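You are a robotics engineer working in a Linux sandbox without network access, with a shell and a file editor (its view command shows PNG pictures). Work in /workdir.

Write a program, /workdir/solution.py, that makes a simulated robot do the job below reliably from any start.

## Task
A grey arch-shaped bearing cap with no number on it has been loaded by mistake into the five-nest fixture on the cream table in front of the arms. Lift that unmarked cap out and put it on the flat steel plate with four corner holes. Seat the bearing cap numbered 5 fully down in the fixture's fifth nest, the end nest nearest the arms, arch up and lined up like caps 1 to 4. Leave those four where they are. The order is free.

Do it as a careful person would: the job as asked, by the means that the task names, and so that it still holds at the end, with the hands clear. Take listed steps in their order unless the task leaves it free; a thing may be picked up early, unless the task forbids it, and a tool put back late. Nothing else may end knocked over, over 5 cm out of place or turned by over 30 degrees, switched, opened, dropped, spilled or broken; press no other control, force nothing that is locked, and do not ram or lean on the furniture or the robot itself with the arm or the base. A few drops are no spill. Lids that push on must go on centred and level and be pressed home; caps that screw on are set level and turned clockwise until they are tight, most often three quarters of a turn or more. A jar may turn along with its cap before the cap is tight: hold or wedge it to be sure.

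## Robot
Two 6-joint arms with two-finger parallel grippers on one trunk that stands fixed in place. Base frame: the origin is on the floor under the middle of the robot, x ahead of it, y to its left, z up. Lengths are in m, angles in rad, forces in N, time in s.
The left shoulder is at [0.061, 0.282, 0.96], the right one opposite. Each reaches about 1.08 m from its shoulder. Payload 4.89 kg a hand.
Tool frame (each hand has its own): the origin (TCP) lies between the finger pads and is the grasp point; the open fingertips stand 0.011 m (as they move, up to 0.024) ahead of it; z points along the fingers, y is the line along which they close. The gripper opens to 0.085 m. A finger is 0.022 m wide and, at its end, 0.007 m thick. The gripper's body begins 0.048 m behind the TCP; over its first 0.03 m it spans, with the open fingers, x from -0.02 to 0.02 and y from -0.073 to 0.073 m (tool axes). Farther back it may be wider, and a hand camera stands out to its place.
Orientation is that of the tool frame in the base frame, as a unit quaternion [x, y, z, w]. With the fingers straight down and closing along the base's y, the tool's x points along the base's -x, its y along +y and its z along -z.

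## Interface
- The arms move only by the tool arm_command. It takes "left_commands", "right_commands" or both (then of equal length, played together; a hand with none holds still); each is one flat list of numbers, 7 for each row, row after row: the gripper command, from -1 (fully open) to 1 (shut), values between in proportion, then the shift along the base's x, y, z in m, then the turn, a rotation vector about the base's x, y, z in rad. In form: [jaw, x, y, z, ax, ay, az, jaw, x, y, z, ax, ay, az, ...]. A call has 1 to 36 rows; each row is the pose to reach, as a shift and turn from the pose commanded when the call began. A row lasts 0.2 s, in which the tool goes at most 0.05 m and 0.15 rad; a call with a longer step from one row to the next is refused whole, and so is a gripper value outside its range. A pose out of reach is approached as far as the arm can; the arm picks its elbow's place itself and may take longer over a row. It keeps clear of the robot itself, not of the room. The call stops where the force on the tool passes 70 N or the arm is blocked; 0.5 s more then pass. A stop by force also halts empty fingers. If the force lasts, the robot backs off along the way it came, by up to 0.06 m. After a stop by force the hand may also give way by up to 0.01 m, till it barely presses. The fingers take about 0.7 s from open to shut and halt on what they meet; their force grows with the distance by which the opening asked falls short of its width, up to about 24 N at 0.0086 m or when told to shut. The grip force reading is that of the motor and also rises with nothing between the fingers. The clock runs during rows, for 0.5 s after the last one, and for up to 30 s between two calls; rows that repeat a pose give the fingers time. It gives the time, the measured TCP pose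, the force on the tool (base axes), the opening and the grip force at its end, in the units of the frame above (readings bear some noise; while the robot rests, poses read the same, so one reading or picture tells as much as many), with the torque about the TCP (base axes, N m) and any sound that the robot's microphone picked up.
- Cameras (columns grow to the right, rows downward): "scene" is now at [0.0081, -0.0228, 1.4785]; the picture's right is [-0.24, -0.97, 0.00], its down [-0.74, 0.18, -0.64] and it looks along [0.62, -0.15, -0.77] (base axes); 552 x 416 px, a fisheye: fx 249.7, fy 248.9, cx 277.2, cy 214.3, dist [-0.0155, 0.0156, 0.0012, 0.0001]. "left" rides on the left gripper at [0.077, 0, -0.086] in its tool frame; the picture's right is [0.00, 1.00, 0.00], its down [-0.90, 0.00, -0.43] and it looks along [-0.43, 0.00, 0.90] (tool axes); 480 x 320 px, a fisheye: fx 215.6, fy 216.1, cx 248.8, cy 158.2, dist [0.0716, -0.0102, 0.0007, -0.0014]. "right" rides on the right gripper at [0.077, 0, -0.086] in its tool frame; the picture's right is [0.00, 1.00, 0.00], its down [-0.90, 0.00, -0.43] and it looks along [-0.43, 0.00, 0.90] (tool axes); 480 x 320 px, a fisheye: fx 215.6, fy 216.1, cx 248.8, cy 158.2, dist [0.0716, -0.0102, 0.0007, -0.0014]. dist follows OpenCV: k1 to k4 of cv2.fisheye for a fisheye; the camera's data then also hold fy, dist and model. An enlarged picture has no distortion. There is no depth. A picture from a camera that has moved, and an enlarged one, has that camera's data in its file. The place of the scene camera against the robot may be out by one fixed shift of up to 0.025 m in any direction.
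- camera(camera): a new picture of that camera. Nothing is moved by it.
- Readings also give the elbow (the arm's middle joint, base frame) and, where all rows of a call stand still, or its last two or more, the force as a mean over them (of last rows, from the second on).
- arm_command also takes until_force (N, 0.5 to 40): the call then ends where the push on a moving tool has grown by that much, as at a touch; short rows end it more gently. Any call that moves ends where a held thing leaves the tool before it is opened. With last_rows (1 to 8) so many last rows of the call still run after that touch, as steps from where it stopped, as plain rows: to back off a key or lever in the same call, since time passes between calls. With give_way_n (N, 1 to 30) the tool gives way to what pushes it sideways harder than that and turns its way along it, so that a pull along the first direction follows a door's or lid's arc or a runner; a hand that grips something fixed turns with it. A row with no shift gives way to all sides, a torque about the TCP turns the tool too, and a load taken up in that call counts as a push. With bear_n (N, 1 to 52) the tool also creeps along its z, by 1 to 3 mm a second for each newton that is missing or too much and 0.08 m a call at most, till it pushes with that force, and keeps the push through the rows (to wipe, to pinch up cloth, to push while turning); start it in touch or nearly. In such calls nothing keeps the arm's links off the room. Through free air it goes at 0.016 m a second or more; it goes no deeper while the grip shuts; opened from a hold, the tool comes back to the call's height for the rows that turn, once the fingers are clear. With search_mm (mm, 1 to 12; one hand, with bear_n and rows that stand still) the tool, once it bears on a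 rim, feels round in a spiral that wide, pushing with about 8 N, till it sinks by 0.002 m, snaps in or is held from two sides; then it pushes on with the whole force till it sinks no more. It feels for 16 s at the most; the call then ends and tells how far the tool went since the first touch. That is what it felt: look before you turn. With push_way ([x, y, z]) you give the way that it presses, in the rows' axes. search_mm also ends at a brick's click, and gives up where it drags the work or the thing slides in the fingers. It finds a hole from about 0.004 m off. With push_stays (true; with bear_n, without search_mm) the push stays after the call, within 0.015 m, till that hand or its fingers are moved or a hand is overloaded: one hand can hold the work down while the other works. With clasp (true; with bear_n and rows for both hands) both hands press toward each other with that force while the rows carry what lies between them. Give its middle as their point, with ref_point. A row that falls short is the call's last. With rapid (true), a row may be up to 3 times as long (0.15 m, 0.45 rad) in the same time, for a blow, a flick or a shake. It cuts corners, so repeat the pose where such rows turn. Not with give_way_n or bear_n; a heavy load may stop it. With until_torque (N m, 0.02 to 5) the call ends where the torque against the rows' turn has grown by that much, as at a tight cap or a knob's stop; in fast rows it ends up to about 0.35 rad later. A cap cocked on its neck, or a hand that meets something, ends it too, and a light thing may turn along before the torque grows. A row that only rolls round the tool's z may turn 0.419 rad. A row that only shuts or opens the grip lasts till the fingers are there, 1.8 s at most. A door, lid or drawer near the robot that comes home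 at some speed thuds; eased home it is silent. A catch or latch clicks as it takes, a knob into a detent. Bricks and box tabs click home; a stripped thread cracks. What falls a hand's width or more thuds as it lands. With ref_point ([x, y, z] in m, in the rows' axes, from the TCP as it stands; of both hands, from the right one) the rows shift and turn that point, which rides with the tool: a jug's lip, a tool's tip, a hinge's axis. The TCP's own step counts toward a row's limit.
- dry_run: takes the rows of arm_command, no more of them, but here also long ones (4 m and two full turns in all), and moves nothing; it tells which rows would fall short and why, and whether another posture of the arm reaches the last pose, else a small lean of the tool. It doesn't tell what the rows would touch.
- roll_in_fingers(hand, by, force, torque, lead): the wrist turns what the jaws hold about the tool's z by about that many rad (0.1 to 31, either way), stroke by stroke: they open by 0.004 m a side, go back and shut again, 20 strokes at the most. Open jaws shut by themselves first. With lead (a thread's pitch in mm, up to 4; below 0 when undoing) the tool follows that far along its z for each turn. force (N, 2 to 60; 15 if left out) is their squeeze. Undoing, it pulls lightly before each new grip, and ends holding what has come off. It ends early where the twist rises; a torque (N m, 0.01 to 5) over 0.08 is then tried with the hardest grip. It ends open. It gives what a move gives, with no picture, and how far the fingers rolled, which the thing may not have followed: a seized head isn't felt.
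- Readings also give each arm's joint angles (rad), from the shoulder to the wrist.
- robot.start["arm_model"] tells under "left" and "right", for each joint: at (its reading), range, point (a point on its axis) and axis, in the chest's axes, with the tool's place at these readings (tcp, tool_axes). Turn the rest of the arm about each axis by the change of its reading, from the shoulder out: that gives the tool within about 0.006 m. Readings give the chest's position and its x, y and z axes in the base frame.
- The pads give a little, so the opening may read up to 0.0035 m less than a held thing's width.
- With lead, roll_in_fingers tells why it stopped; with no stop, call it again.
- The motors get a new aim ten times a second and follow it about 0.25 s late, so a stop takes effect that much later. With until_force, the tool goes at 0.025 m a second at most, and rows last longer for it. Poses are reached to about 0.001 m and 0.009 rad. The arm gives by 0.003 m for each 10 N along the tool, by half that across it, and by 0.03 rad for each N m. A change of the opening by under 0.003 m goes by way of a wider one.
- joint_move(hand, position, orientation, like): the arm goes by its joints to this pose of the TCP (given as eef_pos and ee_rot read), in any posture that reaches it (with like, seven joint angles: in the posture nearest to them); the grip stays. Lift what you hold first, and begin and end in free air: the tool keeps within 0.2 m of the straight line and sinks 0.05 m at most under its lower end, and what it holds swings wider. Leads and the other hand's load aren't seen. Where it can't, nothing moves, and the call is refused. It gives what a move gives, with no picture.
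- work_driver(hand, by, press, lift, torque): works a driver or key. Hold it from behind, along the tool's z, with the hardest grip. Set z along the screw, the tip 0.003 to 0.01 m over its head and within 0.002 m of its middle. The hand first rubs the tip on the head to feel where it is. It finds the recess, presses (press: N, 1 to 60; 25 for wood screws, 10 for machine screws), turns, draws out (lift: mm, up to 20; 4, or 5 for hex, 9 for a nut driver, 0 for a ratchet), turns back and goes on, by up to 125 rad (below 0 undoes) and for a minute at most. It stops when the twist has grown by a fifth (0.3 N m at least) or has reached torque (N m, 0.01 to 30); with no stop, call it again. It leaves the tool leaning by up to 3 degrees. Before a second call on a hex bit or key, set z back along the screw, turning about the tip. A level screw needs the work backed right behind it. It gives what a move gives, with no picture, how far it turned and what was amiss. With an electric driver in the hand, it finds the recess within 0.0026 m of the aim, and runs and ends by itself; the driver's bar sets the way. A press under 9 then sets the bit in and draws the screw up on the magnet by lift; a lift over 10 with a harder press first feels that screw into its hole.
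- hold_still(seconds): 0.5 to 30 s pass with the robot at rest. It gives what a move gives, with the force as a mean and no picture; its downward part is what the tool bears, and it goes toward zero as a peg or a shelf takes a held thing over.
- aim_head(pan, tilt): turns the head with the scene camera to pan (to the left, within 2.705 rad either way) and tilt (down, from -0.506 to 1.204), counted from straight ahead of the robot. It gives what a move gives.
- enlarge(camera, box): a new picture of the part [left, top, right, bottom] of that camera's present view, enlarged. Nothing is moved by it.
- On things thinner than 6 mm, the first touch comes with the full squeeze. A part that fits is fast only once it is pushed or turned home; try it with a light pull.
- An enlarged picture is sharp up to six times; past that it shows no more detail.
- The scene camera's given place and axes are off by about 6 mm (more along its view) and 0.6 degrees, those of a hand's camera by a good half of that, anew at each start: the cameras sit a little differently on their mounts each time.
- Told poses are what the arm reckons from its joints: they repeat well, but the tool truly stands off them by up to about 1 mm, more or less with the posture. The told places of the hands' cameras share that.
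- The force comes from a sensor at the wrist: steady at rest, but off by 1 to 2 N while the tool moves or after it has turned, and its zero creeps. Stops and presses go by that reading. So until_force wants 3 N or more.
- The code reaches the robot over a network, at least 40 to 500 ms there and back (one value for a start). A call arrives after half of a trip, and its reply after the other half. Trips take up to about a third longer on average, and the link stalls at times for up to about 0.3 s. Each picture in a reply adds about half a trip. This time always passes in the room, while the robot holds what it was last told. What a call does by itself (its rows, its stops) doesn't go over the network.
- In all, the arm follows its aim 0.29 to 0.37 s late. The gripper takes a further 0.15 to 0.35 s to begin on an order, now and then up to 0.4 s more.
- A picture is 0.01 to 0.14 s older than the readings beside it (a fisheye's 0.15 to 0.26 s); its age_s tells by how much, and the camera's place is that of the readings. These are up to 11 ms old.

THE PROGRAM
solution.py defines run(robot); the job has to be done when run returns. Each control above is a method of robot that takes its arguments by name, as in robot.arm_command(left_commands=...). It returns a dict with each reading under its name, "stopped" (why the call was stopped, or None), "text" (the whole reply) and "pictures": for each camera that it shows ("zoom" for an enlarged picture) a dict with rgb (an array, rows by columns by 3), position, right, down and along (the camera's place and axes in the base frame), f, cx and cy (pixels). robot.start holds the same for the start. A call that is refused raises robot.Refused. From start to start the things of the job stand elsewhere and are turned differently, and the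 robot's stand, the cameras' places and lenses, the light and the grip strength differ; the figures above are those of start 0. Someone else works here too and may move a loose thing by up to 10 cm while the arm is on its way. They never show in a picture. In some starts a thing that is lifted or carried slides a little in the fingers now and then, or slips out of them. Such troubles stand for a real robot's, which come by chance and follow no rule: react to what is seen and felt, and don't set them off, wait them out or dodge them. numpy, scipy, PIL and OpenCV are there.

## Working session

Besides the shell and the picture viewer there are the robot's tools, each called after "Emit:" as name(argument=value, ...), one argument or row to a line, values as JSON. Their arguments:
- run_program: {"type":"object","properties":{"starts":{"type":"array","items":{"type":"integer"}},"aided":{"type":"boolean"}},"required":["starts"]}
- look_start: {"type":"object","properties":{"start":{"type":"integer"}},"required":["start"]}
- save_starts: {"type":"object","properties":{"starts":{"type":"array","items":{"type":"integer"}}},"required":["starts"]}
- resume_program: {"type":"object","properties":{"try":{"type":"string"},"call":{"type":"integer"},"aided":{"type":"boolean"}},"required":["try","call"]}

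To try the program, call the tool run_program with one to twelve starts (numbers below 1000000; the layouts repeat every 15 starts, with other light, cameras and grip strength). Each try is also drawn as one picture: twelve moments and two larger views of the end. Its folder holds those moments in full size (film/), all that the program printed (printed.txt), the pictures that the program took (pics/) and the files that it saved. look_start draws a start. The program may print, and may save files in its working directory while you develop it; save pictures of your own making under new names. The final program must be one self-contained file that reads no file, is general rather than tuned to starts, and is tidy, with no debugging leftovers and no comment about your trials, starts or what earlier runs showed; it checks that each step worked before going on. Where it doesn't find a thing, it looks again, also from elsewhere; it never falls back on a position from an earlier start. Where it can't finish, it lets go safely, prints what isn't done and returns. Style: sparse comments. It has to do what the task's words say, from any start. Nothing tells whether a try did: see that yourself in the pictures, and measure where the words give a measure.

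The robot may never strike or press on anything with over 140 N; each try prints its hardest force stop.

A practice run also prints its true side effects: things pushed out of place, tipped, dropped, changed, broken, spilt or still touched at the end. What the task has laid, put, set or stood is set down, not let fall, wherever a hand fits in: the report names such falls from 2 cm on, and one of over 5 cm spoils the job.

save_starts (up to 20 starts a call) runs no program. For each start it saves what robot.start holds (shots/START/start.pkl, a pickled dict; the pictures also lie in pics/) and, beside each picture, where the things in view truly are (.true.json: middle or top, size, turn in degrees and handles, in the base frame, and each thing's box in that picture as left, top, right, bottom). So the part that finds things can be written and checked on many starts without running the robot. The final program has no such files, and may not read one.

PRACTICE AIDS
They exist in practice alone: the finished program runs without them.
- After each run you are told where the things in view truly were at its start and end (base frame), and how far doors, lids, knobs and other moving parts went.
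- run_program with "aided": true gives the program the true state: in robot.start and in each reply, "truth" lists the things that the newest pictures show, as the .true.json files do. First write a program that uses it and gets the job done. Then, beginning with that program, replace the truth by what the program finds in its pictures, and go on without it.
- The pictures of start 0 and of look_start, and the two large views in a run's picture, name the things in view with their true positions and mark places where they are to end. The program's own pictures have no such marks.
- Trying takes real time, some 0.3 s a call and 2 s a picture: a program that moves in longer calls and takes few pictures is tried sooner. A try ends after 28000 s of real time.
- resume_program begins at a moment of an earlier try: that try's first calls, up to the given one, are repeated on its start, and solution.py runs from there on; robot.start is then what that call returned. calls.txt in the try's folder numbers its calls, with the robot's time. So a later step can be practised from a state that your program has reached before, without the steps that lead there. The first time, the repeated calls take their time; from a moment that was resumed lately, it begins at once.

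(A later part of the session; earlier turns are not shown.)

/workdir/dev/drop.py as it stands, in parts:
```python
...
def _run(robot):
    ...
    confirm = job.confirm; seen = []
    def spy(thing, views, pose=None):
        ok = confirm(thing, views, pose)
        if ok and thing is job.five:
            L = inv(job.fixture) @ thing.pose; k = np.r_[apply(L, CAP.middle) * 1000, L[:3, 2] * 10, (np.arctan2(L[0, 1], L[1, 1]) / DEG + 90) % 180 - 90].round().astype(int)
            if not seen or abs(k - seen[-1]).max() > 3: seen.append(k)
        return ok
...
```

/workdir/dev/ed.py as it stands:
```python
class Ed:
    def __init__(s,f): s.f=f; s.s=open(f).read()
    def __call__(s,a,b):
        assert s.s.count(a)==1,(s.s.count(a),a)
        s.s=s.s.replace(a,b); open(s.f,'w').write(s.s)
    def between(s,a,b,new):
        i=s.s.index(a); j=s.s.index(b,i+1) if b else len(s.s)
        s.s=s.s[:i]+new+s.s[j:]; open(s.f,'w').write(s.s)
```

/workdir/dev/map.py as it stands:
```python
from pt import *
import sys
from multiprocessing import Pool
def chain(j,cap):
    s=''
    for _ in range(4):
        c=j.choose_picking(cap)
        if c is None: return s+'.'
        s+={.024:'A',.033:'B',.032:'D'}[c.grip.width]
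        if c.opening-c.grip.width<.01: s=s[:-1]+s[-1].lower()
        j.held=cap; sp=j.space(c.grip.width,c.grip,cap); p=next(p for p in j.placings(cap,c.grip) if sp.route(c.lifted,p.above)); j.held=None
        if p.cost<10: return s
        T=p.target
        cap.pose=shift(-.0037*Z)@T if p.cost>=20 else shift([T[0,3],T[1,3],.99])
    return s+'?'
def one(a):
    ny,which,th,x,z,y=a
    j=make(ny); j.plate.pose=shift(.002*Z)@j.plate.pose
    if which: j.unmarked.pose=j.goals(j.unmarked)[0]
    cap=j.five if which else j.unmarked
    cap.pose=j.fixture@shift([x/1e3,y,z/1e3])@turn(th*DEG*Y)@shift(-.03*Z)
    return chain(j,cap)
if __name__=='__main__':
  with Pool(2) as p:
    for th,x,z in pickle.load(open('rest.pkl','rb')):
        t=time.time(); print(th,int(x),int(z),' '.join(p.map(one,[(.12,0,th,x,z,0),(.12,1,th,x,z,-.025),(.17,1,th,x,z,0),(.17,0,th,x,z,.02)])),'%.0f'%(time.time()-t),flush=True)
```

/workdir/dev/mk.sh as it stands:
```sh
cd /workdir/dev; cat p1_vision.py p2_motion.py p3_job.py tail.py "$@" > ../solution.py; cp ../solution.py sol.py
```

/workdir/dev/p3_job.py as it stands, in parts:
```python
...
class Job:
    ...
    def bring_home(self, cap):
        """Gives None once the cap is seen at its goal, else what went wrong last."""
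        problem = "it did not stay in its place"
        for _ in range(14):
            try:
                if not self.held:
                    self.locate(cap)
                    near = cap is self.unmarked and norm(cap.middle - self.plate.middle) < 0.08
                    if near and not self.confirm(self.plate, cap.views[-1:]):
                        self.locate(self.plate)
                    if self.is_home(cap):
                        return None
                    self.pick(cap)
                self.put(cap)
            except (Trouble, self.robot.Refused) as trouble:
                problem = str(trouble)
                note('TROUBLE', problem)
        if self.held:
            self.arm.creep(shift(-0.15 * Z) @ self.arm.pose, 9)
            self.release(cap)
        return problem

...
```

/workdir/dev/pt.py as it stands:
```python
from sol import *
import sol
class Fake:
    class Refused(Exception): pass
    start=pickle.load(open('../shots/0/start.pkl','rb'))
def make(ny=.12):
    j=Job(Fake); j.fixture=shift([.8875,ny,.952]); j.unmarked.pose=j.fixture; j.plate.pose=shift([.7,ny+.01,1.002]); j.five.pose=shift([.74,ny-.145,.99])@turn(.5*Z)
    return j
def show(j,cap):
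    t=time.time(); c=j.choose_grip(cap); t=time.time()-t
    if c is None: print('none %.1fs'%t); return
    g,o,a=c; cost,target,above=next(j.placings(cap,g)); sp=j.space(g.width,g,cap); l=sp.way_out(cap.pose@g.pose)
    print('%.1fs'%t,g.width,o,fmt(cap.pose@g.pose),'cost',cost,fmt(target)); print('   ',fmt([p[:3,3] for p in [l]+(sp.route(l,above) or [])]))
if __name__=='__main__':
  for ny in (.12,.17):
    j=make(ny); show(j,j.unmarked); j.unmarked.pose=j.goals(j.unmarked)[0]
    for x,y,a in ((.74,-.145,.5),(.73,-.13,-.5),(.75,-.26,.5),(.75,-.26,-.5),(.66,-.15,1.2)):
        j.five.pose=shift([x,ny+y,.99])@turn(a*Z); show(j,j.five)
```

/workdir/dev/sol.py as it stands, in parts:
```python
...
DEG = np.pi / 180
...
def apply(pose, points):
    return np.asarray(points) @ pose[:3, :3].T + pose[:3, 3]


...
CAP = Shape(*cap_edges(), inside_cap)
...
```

```bash
cd /workdir/dev; sed -i 's/for _ in range(14):/for _ in range(24):/' p3_job.py; cat > d1.py <<'E'
def DROPS(r):
    g = np.random.default_rng(int(r.start['pictures']['scene']['rgb'].sum()))
    xs = g.uniform(-.125, -.025, 3); vs = g.choice([-.12, .12], 3)
    return [(x - .12 * v, g.uniform(-.02, .01), .05 - .2 * (x + .025) - .015, v) for x, v in zip(xs, vs)]
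E
sh mk.sh drop.py d1.py; sed -i 's/for _ in range(4):/for _ in range(1):/; s/return s+.?./return s/; s/    for th,x,z in pickle.load(open(.rest.pkl.,.rb.)):/    for th,x,z in [k for k in pickle.load(open("rest.pkl","rb")) if k[2]<12.5]:/' map.py; OMP_NUM_THREADS=1 OPENBLAS_NUM_THREADS=1 timeout 570 python3 map.py | paste - - -
```

```text
-180 -115 6 . . . . 3	-180 -106 6 . . . . 3	-180 -97 6 D D D D 23
-180 -61 6 D D D D 19	-180 -52 6 D D D D 20	-180 -43 6 D D D D 17
-168 -106 8 d d d d 17	-168 -56 8 D D D D 18	-160 -87 8 D D D D 23
-160 -43 8 D D D D 18	-148 -84 8 D D D D 18	-148 -47 8 D D D D 13
-136 -82 6 D D D D 17	-136 -52 8 D D D D 13	-124 -83 3 D D D D 18
-117 -97 -3 D D D D 17	-105 -97 0 D D D D 23	-100 -58 7 . . . . 1
-92 -99 3 D D D D 19	-88 -57 3 . . B B 4	-80 -97 7 D D D D 17
-76 -58 0 b . b b 9	-67 -67 1 b . b b 8	-55 -74 5 D D D D 4
-43 -74 8 . . . . 1	-31 -71 10 . . . . 1	-24 -105 10 . . . . 1
-21 -48 10 a a a a 1	-18 -67 10 A A A A 2	-11 -110 8 . . . . 1
-9 -43 9 A A A A 2	-8 -97 9 . . . . 1	-3 -62 8 A A A A 2
-3 -53 8 A a A A 2	1 -115 8 . . . . 1	1 -106 8 . . . . 1
3 -44 8 A A A A 1	9 -57 9 A a A A 2	13 -106 10 . . . . 1
17 -87 10 A a a A 23	17 -41 10 A A A A 3	21 -51 10 a A a A 3
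29 -84 10 A A A A 10	33 -46 9 . . . . 2	41 -81 8 . . . . 3
45 -48 7 . . . . 1	53 -81 5 . . . . 1	57 -48 5 . . . . 1
63 -95 -2 . . . . 1	65 -86 1 . . . . 1	69 -48 7 b D b b 4
75 -95 0 . . . . 1	81 -56 7 B D B B 7	88 -97 3 . . . . 1
93 -54 2 B D B B 9	100 -95 7 . . . . 1	105 -56 -1 D D D D 10
113 -65 0 D D D D 10	125 -72 4 D D D D 11	137 -73 7 D D D D 13
149 -71 8 D D D D 13	156 -104 8 . . . . 1	157 -48 8 D D D D 16
168 -109 6 . . . . 1		
```

Emit:
run_program(
  starts=[14,16,17,21,23,26],
)

```text
start 14: the program ran to its end; ended at 68 s after 32 calls; force stops 0; side effects: none; picture: runs/014_start14/film.png
truly, at the start (base frame, m): unmarked bearing cap middle [0.887, 0.12, 0.981], turned 180.0 degrees; steel end plate middle [0.7, 0.13, 0.996], turned 180.0 degrees; bearing cap middle [0.75, -0.04, 1.019], turned 180.0 degrees; fifth gantry nest top [0.888, 0.12, 0.952], turned 180.0 degrees
truly, at the end (base frame, m): unmarked bearing cap middle [0.685, 0.129, 1.031], turned 144.0 degrees; steel end plate middle [0.7, 0.13, 0.996], turned 180.0 degrees; bearing cap middle [0.75, -0.04, 1.019], turned 180.0 degrees; fifth gantry nest top [0.888, 0.12, 0.952], turned 180.0 degrees; fifth air clamp middle [0.888, 0.01, 1.086], turned to 95.0 degrees (shut 0.0, open 95.0); bearing cap middle [0.981, 0.12, 0.981], turned 180.0 degrees; bearing cap middle [1.074, 0.12, 0.981], turned 180.0 degrees; bearing cap middle [1.167, 0.12, 0.981], turned 180.0 degrees
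truly, parts that move: fifth air clamp turns from 0 (shut) to 95 (open) degrees: 95 at the start, 95 to 95 on the way, 95 at the end; fourth air clamp turns from 0 (shut) to 95 (open) degrees: 95 at the start, 95 to 95 on the way, 95 at the end; third air clamp turns from 0 (shut) to 95 (open) degrees: 95 at the start, 95 to 95 on the way, 95 at the end; second air clamp turns from 0 (shut) to 95 (open) degrees: 95 at the start, 95 to 95 on the way, 95 at the end
Traceback (most recent call last):
  File "solution.py", line 1098, in run
    try: _run(robot)
         ~~~~^^^^^^^
  File "solution.py", line 1127, in _run
    try: drop(job, job.five, *d)
         ~~~~^^^^^^^^^^^^^^^^^^^
  File "solution.py", line 1107, in drop
    job.locate(cap); job.pick(cap)
    ~~~~~~~~~~^^^^^
  File "solution.py", line 836, in locate
    if self.confirm(thing, [self.look_from_above(thing.middle)], least=SURELY_SEEN - 0.05):
       ~~~~~~~~~~~~^^^^^^^^^^^^^^^^^^^^^^^^^^^^^^^^^^^^^^^^^^^^^^^^^^^^^^^^^^^^^^^^^^^^^^^
TypeError: _run.<locals>.spy() got an unexpected keyword argument 'least'

start 16: the program ran to its end; ended at 70 s after 32 calls; force stops 0; side effects: none; picture: runs/014_start16/film.png
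truly, at the start (base frame, m): unmarked bearing cap middle [0.887, 0.17, 0.981], turned 180.0 degrees; steel end plate middle [0.7, 0.18, 0.996], turned 180.0 degrees; bearing cap middle [0.732, 0.042, 1.019], turned 2.0 degrees; fifth gantry nest top [0.888, 0.17, 0.952], turned 180.0 degrees
truly, at the end (base frame, m): unmarked bearing cap middle [0.684, 0.179, 1.031], turned 144.0 degrees; steel end plate middle [0.7, 0.18, 0.996], turned 180.0 degrees; bearing cap middle [0.732, 0.042, 1.019], turned 2.0 degrees; fifth gantry nest top [0.888, 0.17, 0.952], turned 180.0 degrees; fifth air clamp middle [0.888, 0.06, 1.086], turned to 95.0 degrees (shut 0.0, open 95.0); fourth air clamp middle [0.981, 0.06, 1.086], turned to 95.0 degrees (shut 0.0, open 95.0); bearing cap middle [0.981, 0.17, 0.981], turned 180.0 degrees; bearing cap middle [1.074, 0.17, 0.981], turned 180.0 degrees; bearing cap middle [1.167, 0.17, 0.981], turned 180.0 degrees
truly, parts that move: fifth air clamp turns from 0 (shut) to 95 (open) degrees: 95 at the start, 95 to 95 on the way, 95 at the end; fourth air clamp turns from 0 (shut) to 95 (open) degrees: 95 at the start, 95 to 95 on the way, 95 at the end; third air clamp turns from 0 (shut) to 95 (open) degrees: 95 at the start, 95 to 95 on the way, 95 at the end; second air clamp turns from 0 (shut) to 95 (open) degrees: 95 at the start, 95 to 95 on the way, 95 at the end
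Traceback (most recent call last):
  File "solution.py", line 1098, in run
    try: _run(robot)
         ~~~~^^^^^^^
  File "solution.py", line 1127, in _run
    try: drop(job, job.five, *d)
         ~~~~^^^^^^^^^^^^^^^^^^^
  File "solution.py", line 1107, in drop
    job.locate(cap); job.pick(cap)
    ~~~~~~~~~~^^^^^
  File "solution.py", line 836, in locate
    if self.confirm(thing, [self.look_from_above(thing.middle)], least=SURELY_SEEN - 0.05):
       ~~~~~~~~~~~~^^^^^^^^^^^^^^^^^^^^^^^^^^^^^^^^^^^^^^^^^^^^^^^^^^^^^^^^^^^^^^^^^^^^^^^
TypeError: _run.<locals>.spy() got an unexpected keyword argument 'least'

start 17: the program ran to its end; ended at 69 s after 33 calls; force stops 0; side effects: none; picture: runs/014_start17/film.png
truly, at the start (base frame, m): unmarked bearing cap middle [0.887, 0.17, 0.981], turned 180.0 degrees; steel end plate middle [0.7, 0.18, 0.996], turned 180.0 degrees; bearing cap middle [0.731, 0.012, 1.019], turned 162.0 degrees; fifth gantry nest top [0.888, 0.17, 0.952], turned 180.0 degrees
truly, at the end (base frame, m): unmarked bearing cap middle [0.683, 0.178, 1.031], turned 145.0 degrees; steel end plate middle [0.7, 0.18, 0.996], turned 180.0 degrees; bearing cap middle [0.731, 0.012, 1.019], turned 162.0 degrees; fifth gantry nest top [0.888, 0.17, 0.952], turned 180.0 degrees; fifth air clamp middle [0.888, 0.06, 1.086], turned to 95.0 degrees (shut 0.0, open 95.0); fourth air clamp middle [0.981, 0.06, 1.086], turned to 95.0 degrees (shut 0.0, open 95.0); bearing cap middle [0.981, 0.17, 0.981], turned 180.0 degrees; bearing cap middle [1.074, 0.17, 0.981], turned 180.0 degrees
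truly, parts that move: fifth air clamp turns from 0 (shut) to 95 (open) degrees: 95 at the start, 95 to 95 on the way, 95 at the end; fourth air clamp turns from 0 (shut) to 95 (open) degrees: 95 at the start, 95 to 95 on the way, 95 at the end; third air clamp turns from 0 (shut) to 95 (open) degrees: 95 at the start, 95 to 95 on the way, 95 at the end; second air clamp turns from 0 (shut) to 95 (open) degrees: 95 at the start, 95 to 95 on the way, 95 at the end
Traceback (most recent call last):
  File "solution.py", line 1098, in run
    try: _run(robot)
         ~~~~^^^^^^^
  File "solution.py", line 1127, in _run
    try: drop(job, job.five, *d)
         ~~~~^^^^^^^^^^^^^^^^^^^
  File "solution.py", line 1107, in drop
    job.locate(cap); job.pick(cap)
    ~~~~~~~~~~^^^^^
  File "solution.py", line 836, in locate
    if self.confirm(thing, [self.look_from_above(thing.middle)], least=SURELY_SEEN - 0.05):
       ~~~~~~~~~~~~^^^^^^^^^^^^^^^^^^^^^^^^^^^^^^^^^^^^^^^^^^^^^^^^^^^^^^^^^^^^^^^^^^^^^^^
TypeError: _run.<locals>.spy() got an unexpected keyword argument 'least'

start 21: the program ran to its end; ended at 68 s after 32 calls; force stops 0; side effects: none; picture: runs/014_start21/film.png
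truly, at the start (base frame, m): unmarked bearing cap middle [0.887, 0.17, 0.981], turned 180.0 degrees; steel end plate middle [0.7, 0.18, 0.996], turned 180.0 degrees; bearing cap middle [0.75, 0.01, 1.019], turned 180.0 degrees; fifth gantry nest top [0.888, 0.17, 0.952], turned 180.0 degrees
truly, at the end (base frame, m): unmarked bearing cap middle [0.685, 0.179, 1.031], turned 144.0 degrees; steel end plate middle [0.7, 0.18, 0.996], turned 180.0 degrees; bearing cap middle [0.75, 0.01, 1.019], turned 180.0 degrees; fifth gantry nest top [0.888, 0.17, 0.952], turned 180.0 degrees; fifth air clamp middle [0.888, 0.06, 1.086], turned to 95.0 degrees (shut 0.0, open 95.0); fourth air clamp middle [0.981, 0.06, 1.086], turned to 95.0 degrees (shut 0.0, open 95.0); bearing cap middle [0.981, 0.17, 0.981], turned 180.0 degrees; bearing cap middle [1.074, 0.17, 0.981], turned 180.0 degrees; bearing cap middle [1.167, 0.17, 0.981], turned 180.0 degrees
truly, parts that move: fifth air clamp turns from 0 (shut) to 95 (open) degrees: 95 at the start, 95 to 95 on the way, 95 at the end; fourth air clamp turns from 0 (shut) to 95 (open) degrees: 95 at the start, 95 to 95 on the way, 95 at the end; third air clamp turns from 0 (shut) to 95 (open) degrees: 95 at the start, 95 to 95 on the way, 95 at the end; second air clamp turns from 0 (shut) to 95 (open) degrees: 95 at the start, 95 to 95 on the way, 95 at the end
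Traceback (most recent call last):
  File "solution.py", line 1098, in run
    try: _run(robot)
         ~~~~^^^^^^^
  File "solution.py", line 1127, in _run
    try: drop(job, job.five, *d)
         ~~~~^^^^^^^^^^^^^^^^^^^
  File "solution.py", line 1107, in drop
    job.locate(cap); job.pick(cap)
    ~~~~~~~~~~^^^^^
  File "solution.py", line 836, in locate
    if self.confirm(thing, [self.look_from_above(thing.middle)], least=SURELY_SEEN - 0.05):
       ~~~~~~~~~~~~^^^^^^^^^^^^^^^^^^^^^^^^^^^^^^^^^^^^^^^^^^^^^^^^^^^^^^^^^^^^^^^^^^^^^^^
TypeError: _run.<locals>.spy() got an unexpected keyword argument 'least'

start 23: the program ran to its end; ended at 75 s after 32 calls; force stops 0; side effects: none; picture: runs/014_start23/film.png
truly, at the start (base frame, m): unmarked bearing cap middle [0.887, 0.17, 0.981], turned 180.0 degrees; steel end plate middle [0.7, 0.18, 0.996], turned 180.0 degrees; bearing cap middle [0.75, 0.01, 1.019], turned 180.0 degrees; fifth gantry nest top [0.888, 0.17, 0.952], turned 180.0 degrees
truly, at the end (base frame, m): unmarked bearing cap middle [0.684, 0.179, 1.031], turned 144.0 degrees; steel end plate middle [0.7, 0.18, 0.996], turned 180.0 degrees; bearing cap middle [0.75, 0.01, 1.019], turned 180.0 degrees; fifth gantry nest top [0.888, 0.17, 0.952], turned 180.0 degrees; fifth air clamp middle [0.888, 0.06, 1.086], turned to 95.0 degrees (shut 0.0, open 95.0); bearing cap middle [0.981, 0.17, 0.981], turned 180.0 degrees; bearing cap middle [1.074, 0.17, 0.981], turned 180.0 degrees; bearing cap middle [1.167, 0.17, 0.981], turned 180.0 degrees
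truly, parts that move: fifth air clamp turns from 0 (shut) to 95 (open) degrees: 95 at the start, 95 to 95 on the way, 95 at the end; fourth air clamp turns from 0 (shut) to 95 (open) degrees: 95 at the start, 95 to 95 on the way, 95 at the end; third air clamp turns from 0 (shut) to 95 (open) degrees: 95 at the start, 95 to 95 on the way, 95 at the end; second air clamp turns from 0 (shut) to 95 (open) degrees: 95 at the start, 95 to 95 on the way, 95 at the end
Traceback (most recent call last):
  File "solution.py", line 1098, in run
    try: _run(robot)
         ~~~~^^^^^^^
  File "solution.py", line 1127, in _run
    try: drop(job, job.five, *d)
         ~~~~^^^^^^^^^^^^^^^^^^^
  File "solution.py", line 1107, in drop
    job.locate(cap); job.pick(cap)
    ~~~~~~~~~~^^^^^
  File "solution.py", line 836, in locate
    if self.confirm(thing, [self.look_from_above(thing.middle)], least=SURELY_SEEN - 0.05):
       ~~~~~~~~~~~~^^^^^^^^^^^^^^^^^^^^^^^^^^^^^^^^^^^^^^^^^^^^^^^^^^^^^^^^^^^^^^^^^^^^^^^
TypeError: _run.<locals>.spy() got an unexpected keyword argument 'least'

start 26: the program ran to its end; ended at 68 s after 32 calls; force stops 0; side effects: none; picture: runs/014_start26/film.png
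truly, at the start (base frame, m): unmarked bearing cap middle [0.887, 0.12, 0.981], turned 180.0 degrees; steel end plate middle [0.7, 0.13, 0.996], turned 180.0 degrees; bearing cap middle [0.75, -0.04, 1.019], turned 180.0 degrees; fifth gantry nest top [0.888, 0.12, 0.952], turned 180.0 degrees
truly, at the end (base frame, m): unmarked bearing cap middle [0.684, 0.129, 1.031], turned 144.0 degrees; steel end plate middle [0.7, 0.13, 0.996], turned 180.0 degrees; bearing cap middle [0.75, -0.04, 1.019], turned 180.0 degrees; fifth gantry nest top [0.888, 0.12, 0.952], turned 180.0 degrees; fifth air clamp middle [0.888, 0.01, 1.086], turned to 95.0 degrees (shut 0.0, open 95.0); fourth air clamp middle [0.981, 0.01, 1.086], turned to 95.0 degrees (shut 0.0, open 95.0); bearing cap middle [0.981, 0.12, 0.981], turned 180.0 degrees; bearing cap middle [1.074, 0.12, 0.981], turned 180.0 degrees; bearing cap middle [1.167, 0.12, 0.981], turned 180.0 degrees
truly, parts that move: fifth air clamp turns from 0 (shut) to 95 (open) degrees: 95 at the start, 95 to 95 on the way, 95 at the end; fourth air clamp turns from 0 (shut) to 95 (open) degrees: 95 at the start, 95 to 95 on the way, 95 at the end; third air clamp turns from 0 (shut) to 95 (open) degrees: 95 at the start, 95 to 95 on the way, 95 at the end; second air clamp turns from 0 (shut) to 95 (open) degrees: 95 at the start, 95 to 95 on the way, 95 at the end
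Traceback (most recent call last):
  File "solution.py", line 1098, in run
    try: _run(robot)
         ~~~~^^^^^^^
  File "solution.py", line 1127, in _run
    try: drop(job, job.five, *d)
         ~~~~^^^^^^^^^^^^^^^^^^^
  File "solution.py", line 1107, in drop
    job.locate(cap); job.pick(cap)
    ~~~~~~~~~~^^^^^
  File "solution.py", line 836, in locate
    if self.confirm(thing, [self.look_from_above(thing.middle)], least=SURELY_SEEN - 0.05):
       ~~~~~~~~~~~~^^^^^^^^^^^^^^^^^^^^^^^^^^^^^^^^^^^^^^^^^^^^^^^^^^^^^^^^^^^^^^^^^^^^^^^
TypeError: _run.<locals>.spy() got an unexpected keyword argument 'least'
```

```bash
cd /workdir/dev; sed -i 's/def spy(thing, views, pose=None):/def spy(thing, *a, **k):/; s/ok = confirm(thing, views, pose)/ok = confirm(thing, *a, **k)/' drop.py; sed -i 's/, 3)/, 6)/g' d1.py
python3 - <<'E'
from ed import Ed
e=Ed('drop.py')
e("k = np.r_[apply(L, CAP.middle) * 1000, L[:3, 2] * 10, (np.arctan2(L[0, 1], L[1, 1]) / DEG + 90) % 180 - 90].round().astype(int)","k = np.r_[apply(L, CAP.middle) * 1000, np.arctan2(L[0, 2], L[2, 2]) / DEG, (np.arctan2(L[0, 1], L[1, 1]) / DEG + 90) % 180 - 90].round().astype(int)")
e("abs(k - seen[-1]).max() > 3","abs(k - seen[-1]).max() > 5")
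e("' '.join(','.join(map(str, k)) for k in seen)","' '.join(','.join(map(str, k)) if k[0] > -135 else 'R%d' % k[3] for k in seen[:None if res else -1])")
E
sh mk.sh drop.py d1.py
```

```text
(no output)
```

Emit:
run_program(
  starts=[14,16,21,26],
)

```text
start 14: the program ran to its end; ended at 409 s after 199 calls; force stops 0; side effects: none; picture: runs/015_start14/film.png
truly, at the start (base frame, m): unmarked bearing cap middle [0.887, 0.12, 0.981], turned 180.0 degrees; steel end plate middle [0.7, 0.13, 0.996], turned 180.0 degrees; bearing cap middle [0.75, -0.04, 1.019], turned 180.0 degrees; fifth gantry nest top [0.888, 0.12, 0.952], turned 180.0 degrees
truly, at the end (base frame, m): unmarked bearing cap middle [0.684, 0.128, 1.031], turned 144.0 degrees; steel end plate middle [0.699, 0.13, 0.996], turned 180.0 degrees; bearing cap middle [0.888, 0.119, 0.981], turned 180.0 degrees; fifth gantry nest top [0.888, 0.12, 0.952], turned 180.0 degrees; fifth air clamp middle [0.888, 0.01, 1.086], turned to 95.0 degrees (shut 0.0, open 95.0); bearing cap middle [0.981, 0.12, 0.981], turned 180.0 degrees; fourth air clamp middle [0.981, 0.01, 1.086], turned to 95.0 degrees (shut 0.0, open 95.0); bearing cap middle [1.074, 0.12, 0.981], turned 180.0 degrees; bearing cap middle [1.167, 0.12, 0.981], turned 180.0 degrees; bearing cap middle [1.26, 0.119, 0.981], turned 180.0 degrees
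truly, parts that move: fifth air clamp turns from 0 (shut) to 95 (open) degrees: 95 at the start, 95 to 95 on the way, 95 at the end; fourth air clamp turns from 0 (shut) to 95 (open) degrees: 95 at the start, 95 to 95 on the way, 95 at the end; third air clamp turns from 0 (shut) to 95 (open) degrees: 95 at the start, 95 to 95 on the way, 95 at the end; second air clamp turns from 0 (shut) to 95 (open) degrees: 95 at the start, 95 to 95 on the way, 95 at the end
39 [-0.052, 0.001, 0.037, 0.12] OK  ['e hand has no free way']
57 [-0.064, -0.019, 0.04, 0.12] OK  ['e hand has no free way']
78 [-0.082, -0.018, 0.049, -0.12] OK -102,-30,5,8,1 -63,-30,-2,107,-2 R90 R0 ['ve no room round cap 5']
154 [-0.098, 0.01, 0.047, 0.12] OK  ['e hand has no free way']
172 [-0.066, 0.004, 0.04, 0.12] OK  ['e hand has no free way']
190 [-0.088, -0.018, 0.045, 0.12] OK  ['e hand has no free way']

start 16: the program ran to its end; ended at 1505 s after 569 calls; force stops 0; side effects: none; picture: runs/015_start16/film.png
truly, at the start (base frame, m): unmarked bearing cap middle [0.887, 0.17, 0.981], turned 180.0 degrees; steel end plate middle [0.7, 0.18, 0.996], turned 180.0 degrees; bearing cap middle [0.732, 0.042, 1.019], turned 2.0 degrees; fifth gantry nest top [0.888, 0.17, 0.952], turned 180.0 degrees
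truly, at the end (base frame, m): unmarked bearing cap middle [0.672, 0.179, 1.031], turned 144.0 degrees; steel end plate middle [0.686, 0.178, 0.996], turned 178.0 degrees; bearing cap middle [0.887, 0.169, 0.981], turned -180.0 degrees; fifth gantry nest top [0.888, 0.17, 0.952], turned 180.0 degrees; fifth air clamp middle [0.888, 0.06, 1.086], turned to 95.0 degrees (shut 0.0, open 95.0); bearing cap middle [0.981, 0.17, 0.981], turned 180.0 degrees; fourth air clamp middle [0.981, 0.06, 1.086], turned to 95.0 degrees (shut 0.0, open 95.0); bearing cap middle [1.074, 0.17, 0.981], turned 180.0 degrees; bearing cap middle [1.167, 0.17, 0.981], turned 180.0 degrees; bearing cap middle [1.26, 0.169, 0.981], turned 180.0 degrees
truly, parts that move: fifth air clamp turns from 0 (shut) to 95 (open) degrees: 95 at the start, 95 to 95 on the way, 95 at the end; fourth air clamp turns from 0 (shut) to 95 (open) degrees: 95 at the start, 95 to 95 on the way, 95 at the end; third air clamp turns from 0 (shut) to 95 (open) degrees: 95 at the start, 95 to 95 on the way, 95 at the end; second air clamp turns from 0 (shut) to 95 (open) degrees: 95 at the start, 95 to 95 on the way, 95 at the end
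43 [-0.027, 0.003, 0.038, -0.12] OK -95,-9,-2,-109,-11 -96,-71,-4,71,0 -96,-6,-2,72,0 -68,-5,-2,112,-1 R91 R90 R90 R90 R0 ['ped out of the fingers', 've no room round cap 5', 'no longer where it was', 'e hand has no free way', 'ped out of the fingers', 'was stopped on its way']
256 [-0.087, 0.008, 0.045, 0.12] OK  ['e hand has no free way']
274 [-0.133, -0.01, 0.054, 0.12] OK  ['e hand has no free way', 'come down on its place']
305 [-0.026, -0.001, 0.038, -0.12] OK  ['e hand has no free way']
323 [-0.079, 0.0, 0.043, 0.12] OK  ['e hand has no free way', 'come down on its place']
358 [-0.097, -0.019, 0.052, -0.12] OK -96,-42,-3,74,1 -67,-31,-2,111,-4 R91 R90 R0 R0 -95,9,-2,-112,-5 R-90 R0 ['ve no room round cap 5', 'ped out of the fingers', 'was stopped on its way', 'ped out of the fingers', 'was stopped on its way']

start 21: the program ran to its end; ended at 1889 s after 361 calls; force stops 0; side effects: cell cap5 on the floor; picture: runs/015_start21/film.png
truly, at the start (base frame, m): unmarked bearing cap middle [0.887, 0.17, 0.981], turned 180.0 degrees; steel end plate middle [0.7, 0.18, 0.996], turned 180.0 degrees; bearing cap middle [0.75, 0.01, 1.019], turned 180.0 degrees; fifth gantry nest top [0.888, 0.17, 0.952], turned 180.0 degrees
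truly, at the end (base frame, m): unmarked bearing cap middle [0.683, 0.179, 1.031], turned 144.0 degrees; steel end plate middle [0.698, 0.18, 0.996], turned 179.0 degrees; bearing cap middle [-0.372, 0.702, 0.012], turned -47.0 degrees; fifth gantry nest top [0.888, 0.17, 0.952], turned 180.0 degrees; fifth air clamp middle [0.888, 0.06, 1.086], turned to 95.0 degrees (shut 0.0, open 95.0); fourth air clamp middle [0.981, 0.06, 1.086], turned to 95.0 degrees (shut 0.0, open 95.0); bearing cap middle [0.981, 0.17, 0.981], turned 180.0 degrees; bearing cap middle [1.074, 0.17, 0.981], turned 180.0 degrees
truly, parts that move: fifth air clamp turns from 0 (shut) to 95 (open) degrees: 95 at the start, 95 to 95 on the way, 95 at the end; fourth air clamp turns from 0 (shut) to 95 (open) degrees: 95 at the start, 95 to 95 on the way, 95 at the end; third air clamp turns from 0 (shut) to 95 (open) degrees: 95 at the start, 95 to 95 on the way, 95 at the end; second air clamp turns from 0 (shut) to 95 (open) degrees: 95 at the start, 95 to 95 on the way, 95 at the end
42 [-0.099, -0.011, 0.053, -0.12] FAIL -65,-14,0,108,4 R91 R90 ['e hand has no free way', 'cap 5 was not found']

start 26: the program ran to its end; ended at 1210 s after 397 calls; force stops 0; side effects: none; picture: runs/015_start26/film.png
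truly, at the start (base frame, m): unmarked bearing cap middle [0.887, 0.12, 0.981], turned 180.0 degrees; steel end plate middle [0.7, 0.13, 0.996], turned 180.0 degrees; bearing cap middle [0.75, -0.04, 1.019], turned 180.0 degrees; fifth gantry nest top [0.888, 0.12, 0.952], turned 180.0 degrees
truly, at the end (base frame, m): unmarked bearing cap middle [0.687, 0.117, 1.031], turned 133.0 degrees; steel end plate middle [0.703, 0.116, 0.996], turned 170.0 degrees; bearing cap middle [0.779, 0.086, 0.959], turned 6.0 degrees; fifth gantry nest top [0.888, 0.12, 0.952], turned 180.0 degrees; fifth air clamp middle [0.888, 0.01, 1.086], turned to 95.0 degrees (shut 0.0, open 95.0); fourth air clamp middle [0.981, 0.01, 1.086], turned to 95.0 degrees (shut 0.0, open 95.0); bearing cap middle [0.981, 0.12, 0.981], turned 180.0 degrees; bearing cap middle [1.074, 0.12, 0.981], turned 180.0 degrees
truly, parts that move: fifth air clamp turns from 0 (shut) to 95 (open) degrees: 95 at the start, 95 to 95 on the way, 95 at the end; fourth air clamp turns from 0 (shut) to 95 (open) degrees: 95 at the start, 95 to 95 on the way, 95 at the end; third air clamp turns from 0 (shut) to 95 (open) degrees: 95 at the start, 95 to 95 on the way, 95 at the end; second air clamp turns from 0 (shut) to 95 (open) degrees: 95 at the start, 95 to 95 on the way, 95 at the end
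42 [-0.05, -0.016, 0.043, -0.12] FAIL -110,-22,10,178,-4 -108,-31,8,178,-5 R0 R4 R0 -134,0,84,0,-50 R5 R0 R13 -108,-36,6,-177,-4 R0 R0 R17 ['ve no room round cap 5', 'cap 5 was not found', 'no longer where it was', ' not get hold of cap 5', 'no longer where it was', ' not get hold of cap 5', 'no longer where it was', 've no room round cap 5', ' not get hold of cap 5', 'no longer where it was']
```

```bash
cd /workdir; cat > dev/lg.sh <<'E'
# lg.sh 015/21 from to
sed -n "/^$2 /,/^$3 /p" /workdir/runs/$(echo $1 | sed 's,/,_start,')/out.txt | sed 's/^ *\[[0-9.]*\] /  /; s/the unmarked cap/U/; s/(left hand): //; s/stopped in row/STOP/; s/  */ /g; s/enlarge.*/pic/; s/ t[0-9.]* / /' | cut -c1-115 | uniq | grep -v "rows 2 at"
E
sh dev/lg.sh 015/21 52 88 | head -60
```

```text
53 rows 15 at [0.7976, 0.2007, 1.0263] F [-4.1, -4.2, 2.3] w 0.0604 
54 pic
 confirm cap 5 (0.653 0.537) <[794.2 158.5 961.8] [ 2.7 107.9 -4.5]>
 grip 24.694 (0.032 <[-16.4 40.5 -0.4] [ 0. 84. 0.]> 0.060)
56 rows 11 8 at [0.8017, 0.1995, 0.9764] F [0.2, 0.0, 0.3] w 0.0604 
58 rows 13 20 at [0.8011, 0.1995, 1.0322] F [0.2, -0.2, -6.8] w 0.0287 
59 rows 14 at [0.6691, 0.0712, 1.0658] F [-0.4, 0.1, -6.4] w 0.0287 
60 pic
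 in hand 0.662 <[ 0.6 -1.1 0.4] [-0. -0.6 -0. ]>
62 rows 14 10 at [0.6683, 0.0719, 1.0212] F [0.3, -0.4, -4.5] w 0.0287 STOP 14 the force on the tool changed by as 
 touch True 20.142 <[ 1.2 -0.5 -0.2] [ 0.1 -0.5 -0.2]>
64 rows 11 12 at [0.6674, 0.072, 1.0649] F [0.0, 0.0, -0.5] w 0.0405 
65 rows 16 at [0.7178, 0.0626, 1.1062] F [4.3, 3.5, -1.5] w 0.0405 
67 pic
 confirm cap 5 (0.770) <[ 670.6 31.6 1004.5] [ 0.7 90.5 -0.3]>
 home? cap 5 <[-216.1 -139.2 53. ] [ 0.6 90.5 -0.2]>
 grip 13.247 (0.033 <[-20.4 0. 41. ] [-69.3 69.3 -69.3]> 0.061)
69 rows 6 at [0.7118, 0.0311, 1.0694] F [4.2, 3.1, -1.5] w 0.0612 
70 pic
 confirm cap 5 (0.732 0.598) <[ 670.7 31.1 1001.1] [ 0.6 88.8 -1.5]>
 grip 13.235 (0.033 <[-20.4 0. 41. ] [-69.3 69.3 -69.3]> 0.061)
72 rows 10 8 at [0.7115, 0.0301, 1.0221] F [-0.4, 0.0, 0.5] w 0.0612 
74 rows 8 20 at [0.7123, 0.0299, 1.0543] F [-0.3, 0.1, -6.7] w 0.0313 
75 rows 14 at [0.6797, 0.0305, 1.0615] F [-3.3, 4.4, -6.3] w 0.0313 
76 pic
 in hand 0.325 <[-4.3 -0.5 -0.7] [ 0.1 -0. -0.9]>
78 rows 9 10 at [0.68, 0.0317, 1.0387] F [-0.5, 0.0, -2.5] w 0.0313 STOP 9 the force on the tool changed by as much
 touch True 11.140 <[0.2 1. 1.3] [ 0.1 -0.8 -0.1]>
80 rows 11 12 at [0.6375, 0.0314, 1.0501] F [0.6, 0.6, -0.2] w 0.0435 
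81 rows 15 at [0.7167, 0.0646, 1.1234] F [3.1, -3.7, 0.7] w 0.0435 
83 pic
 confirm cap 5 (0.176) <[692.5 19.9 998.2] [-10.1 9.2 1.6]>
85 pic
 search cap 5 45 0.403 <[ 650.6 -73. 1022.5] [-1.5 16.2 0.7]>
 search cap 5 1872 0.780 <[ 647.8 32.6 1005.5] [-13.8 92.1 13.9]>
86 rows 3 at [0.6952, 0.0741, 1.1058] F [3.6, -4.0, 1.4] w 0.0848 
87 pic
 confirm cap 5 (0.769 0.752) <[ 648.4 32.6 1004.6] [-13.1 89. 14. ]>
 home? cap 5 <[-238.3 -138.2 53.1] [-13.2 89. 14.1]>
 grip 13.298 (0.033 <[-20.4 0. 41. ] [-69.3 69.3 -69.3]> 0.061)
```

```bash
cd /workdir; sed -n '/^79 /,/^80 /p' runs/015_start21/out.txt | cut -c1-130; sh dev/lg.sh 015/21 92 106 | grep -v pic; echo; grep -B5 "slipped" runs/015_start16/out.txt | sed 's/^ *\[[0-9.]*\] /  /; s/(left hand): //; s/stopped in row/STOP/; s/  */ /g' | cut -c1-110; grep -A3 "touch True 1[13]" runs/015_start1[46]/out.txt | cut -c20-125
```

```text
79 t190.1 rows 2  at [0.6798, 0.0317, 1.0386] F [-0.7, 0.3, -0.8] w 0.0440 
80 t193.1 rows 11 12 at [0.6375, 0.0314, 1.0501] F [0.6, 0.6, -0.2] w 0.0435 
92 rows 11 8 at [0.6868, 0.0438, 1.024] F [0.1, 0.1, 0.1] w 0.0609 
94 rows 7 20 at [0.6873, 0.0439, 1.0515] F [0.5, 0.3, -6.4] w 0.0308 
95 rows 14 at [0.68, 0.031, 1.062] F [-3.5, 4.2, -6.1] w 0.0308 
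 in hand 0.411 <[ 1. -1.4 -0.8] [ 0. -0. -5.]>
98 rows 9 10 at [0.68, 0.0303, 1.0393] F [0.8, -0.6, -2.5] w 0.0308 STOP 8 the force on the tool changed by as much
 touch True 11.141 <[ 0. -0.2 1.9] [ 0.3 -0.7 0.1]>
100 rows 11 12 at [0.6372, 0.0311, 1.0503] F [-1.4, -0.1, -0.7] w 0.0428 
101 rows 15 at [0.717, 0.0629, 1.1244] F [2.9, -4.7, 0.1] w 0.0428 
 confirm cap 5 (0.174) <[685.6 28.7 992.9] [-6.5 15.5 0.7]>
 search cap 5 45 0.383 <[ 665.3 -75.1 1057.6] [-14.9 9.3 9.3]>
 search cap 5 1872 0.364 <[ 698.8 97.2 1047. ] [-119.5 -116.2 -26.4]>
106 rows 5 at [0.7853, 0.1435, 1.1517] F [2.3, -4.1, 0.3] w 0.0852 

 grip 24.836 (0.032 <[ 16.5 -40.5 2.1] [ -0. -91. -0.]> 0.060)
54 t142.8 rows 2 at [0.814, 0.1286, 1.0183] F [0.2, 2.0, 1.3] w 0.0604 
55 t145.9 rows 11 8 at [0.8189, 0.1276, 0.9738] F [0.6, 0.7, 0.2] w 0.0604 
56 t147.7 rows 2 at [0.82, 0.127, 0.9746] F [3.6, -0.8, 0.6] w 0.0304 
57 t151.5 rows 16 20 at [0.8365, 0.1272, 1.0332] F [0.6, 1.1, 0.0] w 0.0000 STOP 15 the held thing left the to
 TROUBLE cap 5 slipped out of the fingers
--
64 t182.3 rows 2 at [0.8145, 0.1236, 1.0188] F [0.1, 0.6, 0.2] w 0.0600 
65 t185.3 rows 11 8 at [0.8171, 0.1221, 0.9743] F [-0.3, -0.2, -0.2] w 0.0600 
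66 t187.2 rows 2 at [0.8186, 0.1227, 0.9755] F [4.8, 1.5, 0.6] w 0.0304 
67 t191.4 rows 16 20 at [0.8368, 0.1223, 1.0391] F [0.4, -0.9, -6.0] w 0.0296 
68 t193.9 rows 16 at [0.7606, 0.1141, 1.1246] F [-0.4, -0.1, -0.6] w 0.0000 STOP 8 the held thing left the too
 TROUBLE cap 5 slipped out of the fingers
--
 grip 13.247 (0.033 <[-20.4 0. 41. ] [-69.3 69.3 -69.3]> 0.061)
129 t384.5 rows 2 at [0.7091, 0.0314, 1.0675] F [0.9, -2.3, -0.8] w 0.0612 
130 t387.6 rows 11 8 at [0.7097, 0.0314, 1.0244] F [0.0, -0.7, 0.4] w 0.0612 
131 t389.4 rows 2 at [0.7097, 0.0314, 1.0243] F [-0.8, -0.5, 0.1] w 0.0312 
132 t391.9 rows 7 20 at [0.71, 0.0312, 1.0529] F [-0.6, -0.6, -0.1] w 0.0000 STOP 7 the held thing left the to
 TROUBLE cap 5 slipped out of the fingers
--
 grip 13.246 (0.033 <[-20.4 0. 41. ] [-69.3 69.3 -69.3]> 0.061)
139 t410.8 rows 2 at [0.7079, 0.0325, 1.067] F [0.0, 0.2, -0.3] w 0.0612 
140 t413.7 rows 10 8 at [0.708, 0.0316, 1.0244] F [-0.1, -0.7, 1.1] w 0.0612 
141 t416.2 rows 2 at [0.7079, 0.0318, 1.0242] F [-1.7, 0.0, 0.6] w 0.0308 
142 t418.8 rows 7 20 at [0.7081, 0.0316, 1.0519] F [-0.3, 0.5, -0.1] w 0.0000 STOP 7 the held thing left the t
 TROUBLE cap 5 slipped out of the fingers
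--
 grip 13.289 (0.033 <[-20.4 0. 41. ] [-69.3 69.3 -69.3]> 0.061)
169 t492.4 rows 2 at [0.6875, 0.0219, 1.0683] F [-2.4, -2.0, 1.7] w 0.0612 
170 t495.5 rows 11 8 at [0.6874, 0.0217, 1.0246] F [0.0, 0.4, 0.2] w 0.0612 
171 t497.3 rows 2 at [0.6882, 0.0216, 1.0251] F [-1.4, 0.1, 2.8] w 0.0308 
172 t499.9 rows 7 20 at [0.688, 0.0217, 1.0523] F [0.0, 0.4, -0.4] w 0.0000 STOP 7 the held thing left the too
 TROUBLE cap 5 slipped out of the fingers
--
 grip 13.287 (0.033 <[-20.4 0. 41. ] [-69.3 69.3 -69.3]> 0.061)
179 t517.2 rows 2 at [0.684, 0.0229, 1.0681] F [0.4, 0.1, 0.3] w 0.0612 
180 t520.2 rows 11 8 at [0.6857, 0.0229, 1.0251] F [0.0, -0.3, 0.0] w 0.0612 
181 t522.1 rows 2 at [0.6859, 0.0227, 1.0246] F [-1.6, 0.2, 1.2] w 0.0312 
182 t524.4 rows 7 20 at [0.6861, 0.0227, 1.0516] F [-0.1, 0.2, -1.0] w 0.0000 STOP 7 the held thing left the t
 TROUBLE cap 5 slipped out of the fingers
--
189 t542.3 rows 2 at [0.6836, 0.0237, 1.0685] F [0.3, 0.5, 0.3] w 0.0612 
190 t545.3 rows 11 8 at [0.6837, 0.0238, 1.0242] F [-0.3, 0.0, -0.1] w 0.0612 
191 t547.1 rows 2 at [0.6837, 0.0238, 1.0247] F [0.8, -1.1, 0.8] w 0.0312 
192 t549.5 rows 7 20 at [0.6841, 0.024, 1.0525] F [0.1, 0.5, -5.9] w 0.0312 
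193 t552.8 rows 13 at [0.6813, 0.0291, 1.0708] F [0.9, 0.9, 0.0] w 0.0000 STOP 8 the held thing left the tool;
 TROUBLE cap 5 slipped out of the fingers
--
200 t582.6 rows 2 at [0.6806, 0.032, 1.0689] F [0.0, 0.7, 0.7] w 0.0612 
201 t585.6 rows 11 8 at [0.6805, 0.032, 1.0244] F [-0.4, 0.2, 0.1] w 0.0612 
202 t587.4 rows 2 at [0.6807, 0.032, 1.025] F [-0.4, 1.6, 1.7] w 0.0308 
203 t589.8 rows 7 20 at [0.681, 0.0321, 1.0524] F [0.1, 0.0, -6.0] w 0.0308 
204 t595.8 rows 15 at [0.6791, 0.0314, 1.0628] F [2.4, 0.6, -0.4] w 0.0123 
 TROUBLE cap 5 slipped out of the fingers
--
 grip 24.637 (0.032 <[-16.4 40.5 -0.4] [ 0. 84. 0.]> 0.060)
382 t957.4 rows 2 at [0.7983, 0.1789, 1.0304] F [-0.5, 1.6, 0.8] w 0.0600 
383 t960.6 rows 12 8 at [0.7945, 0.1785, 0.9785] F [-0.7, 0.3, 0.4] w 0.0600 
384 t962.7 rows 2 at [0.7946, 0.1789, 0.9785] F [-0.6, -0.4, 0.3] w 0.0289 
385 t965.6 rows 16 20 at [0.795, 0.1789, 1.0191] F [0.6, -0.3, 0.0] w 0.0000 STOP 11 the held thing left the t
 TROUBLE cap 5 slipped out of the fingers
--
 grip 13.249 (0.033 <[-20.4 0. 41. ] [-69.3 69.3 -69.3]> 0.061)
410 t1033.9 rows 2 at [0.7098, 0.0325, 1.0677] F [0.9, -2.4, -0.2] w 0.0612 
411 t1037.0 rows 11 8 at [0.7094, 0.0316, 1.0239] F [0.0, 0.0, -0.3] w 0.0612 
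412 t1038.8 rows 2 at [0.7097, 0.0315, 1.0246] F [0.5, 0.5, 1.2] w 0.0308 
413 t1041.5 rows 7 20 at [0.7094, 0.0314, 1.0516] F [0.3, 0.1, 0.2] w 0.0000 STOP 7 the held thing left the to
 TROUBLE cap 5 slipped out of the fingers
--
 grip 13.247 (0.033 <[-20.4 0. 41. ] [-69.3 69.3 -69.3]> 0.061)
420 t1058.9 rows 2 at [0.7089, 0.0313, 1.0672] F [0.1, 0.1, -0.1] w 0.0612 
421 t1061.7 rows 10 8 at [0.709, 0.0313, 1.0248] F [0.1, -0.1, 1.0] w 0.0612 
422 t1063.3 rows 2 at [0.7084, 0.0313, 1.0254] F [1.3, -0.2, 3.3] w 0.0308 
423 t1065.7 rows 7 20 at [0.7087, 0.0316, 1.0533] F [0.0, 0.1, 0.3] w 0.0044 
 TROUBLE cap 5 slipped out of the fingers
--
489 t1229.8 rows 2 at [0.6687, 0.0398, 1.085] F [-2.2, -1.5, 0.1] w 0.0524 
490 t1232.8 rows 11 8 at [0.6669, 0.0351, 1.0411] F [0.2, 0.1, 0.4] w 0.0524 
491 t1234.7 rows 2 at [0.6669, 0.035, 1.0415] F [0.6, 1.9, 1.6] w 0.0239 
492 t1237.0 rows 7 20 at [0.6669, 0.0346, 1.0699] F [0.2, 0.0, -7.1] w 0.0239 
493 t1241.2 rows 14 at [0.8598, 0.1727, 1.0735] F [0.2, 0.2, -0.9] w 0.0000 STOP 13 the held thing left the to
 TROUBLE cap 5 slipped out of the fingers
--
504 t1267.6 rows 2 at [0.7434, 0.1697, 1.0972] F [0.1, 0.3, -0.5] w 0.0524 
505 t1270.7 rows 11 8 at [0.741, 0.1649, 1.0539] F [0.2, 0.3, 0.3] w 0.0524 
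506 t1273.2 rows 2 at [0.7412, 0.165, 1.0543] F [0.9, 0.2, 0.4] w 0.0239 
507 t1275.5 rows 7 20 at [0.7418, 0.1649, 1.0816] F [-0.1, 0.2, -6.7] w 0.0239 
508 t1278.0 rows 8 at [0.8855, 0.1739, 1.0495] F [0.0, -0.1, -0.7] w 0.0000 
 TROUBLE cap 5 slipped out of the fingers
t.txt:   [72.9] touch True 11.142 <[-0.2 -0.5  0.7] [ 0.1 -0.6  0.1]>
t.txt-123 t273.0 rows 2  at [0.6806, -0.0194, 1.039] F [-0.4, -0.5, -1.4] w 0.0428 
t.txt-124 t275.9 rows 11 12 at [0.6383, -0.0188, 1.0506] F [0.5, 0.3, -0.3] w 0.0428 
t.txt-125 t279.6 rows 14  at [0.7161, 0.0112, 1.1229] F [1.2, -0.3, -6.4] w 0.0428 

t.txt:   [172.3] touch True 11.144 <[-0.3  0.1  0.3] [-0.1 -0.9  0.1]>
t.txt-157 t455.1 rows 2  at [0.6797, 0.032, 1.0395] F [-0.6, 0.4, -1.9] w 0.0428 
t.txt-158 t458.2 rows 11 12 at [0.6374, 0.0313, 1.05] F [-0.1, -0.4, -0.1] w 0.0424 
t.txt-159 t462.1 rows 15  at [0.715, 0.0641, 1.1241] F [-2.9, -2.0, 1.0] w 0.0424 

t.txt:   [247.9] touch True 11.142 <[ 0.4 -0.7 -0.1] [-0.8 -0.9  0.1]>
t.txt-224 t644.4 rows 2  at [0.6795, 0.0321, 1.0397] F [-0.5, 0.5, -0.4] w 0.0441 
t.txt-225 t647.5 rows 11 12 at [0.6364, 0.0318, 1.0504] F [-0.8, -0.3, -0.2] w 0.0441 
t.txt-226 t651.2 rows 14  at [0.7157, 0.0636, 1.1224] F [-2.6, -2.1, 0.8] w 0.0435 

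t.txt:   [351.0] touch True 11.142 <[ 0.3  0.1 -0.5] [-0.3 -0.6 -0.3]>
t.txt-439 t1102.7 rows 2  at [0.6802, 0.0318, 1.0396] F [-0.8, 0.5, -1.0] w 0.0435 
t.txt-440 t1105.7 rows 11 12 at [0.6383, 0.0321, 1.0511] F [-0.3, -0.5, -0.1] w 0.0435 
t.txt-441 t1109.4 rows 14  at [0.7149, 0.0637, 1.1221] F [-3.4, -2.2, 0.9] w 0.0435 

t.txt:   [371.8] touch True 11.141 <[-0.2  0.   0.1] [-0.6 -0.4 -0.3]>
t.txt-459 t1157.9 rows 2  at [0.6796, 0.0326, 1.0399] F [-1.0, -0.3, -1.2] w 0.0441 
t.txt-460 t1161.0 rows 11 12 at [0.6378, 0.0313, 1.0512] F [0.0, 0.4, 0.2] w 0.0435 
t.txt-461 t1164.7 rows 14  at [0.7148, 0.0643, 1.1233] F [-2.8, -1.7, 0.5] w 0.0435 

t.txt:   [389.4] touch True 11.141 <[ 0.2  0.5 -0. ] [-0.1 -0.7 -0. ]>
t.txt-479 t1209.5 rows 2  at [0.6758, 0.0324, 1.0406] F [-1.9, 0.2, -1.1] w 0.0428 
t.txt-480 t1212.6 rows 11 12 at [0.6336, 0.0323, 1.052] F [0.1, 0.2, -0.7] w 0.0428 
t.txt-481 t1216.2 rows 14  at [0.7163, 0.0639, 1.1223] F [-3.2, -1.0, 0.1] w 0.0428 

t.txt:   [511.0] touch True 11.152 <[-0.7 -0.3  0.6] [-0.3  0.9  0.1]>
t.txt-546 t1453.2 rows 2  at [0.6732, 0.0318, 1.0412] F [-1.5, 0.4, -1.7] w 0.0428 
t.txt-547 t1456.3 rows 11 12 at [0.631, 0.0334, 1.0525] F [0.7, -0.4, 0.2] w 0.0428 
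t.txt-548 t1462.0 rows 24  at [0.7163, 0.0642, 1.1227] F [0.3, -2.5, -2.9] w 0.0428 
```

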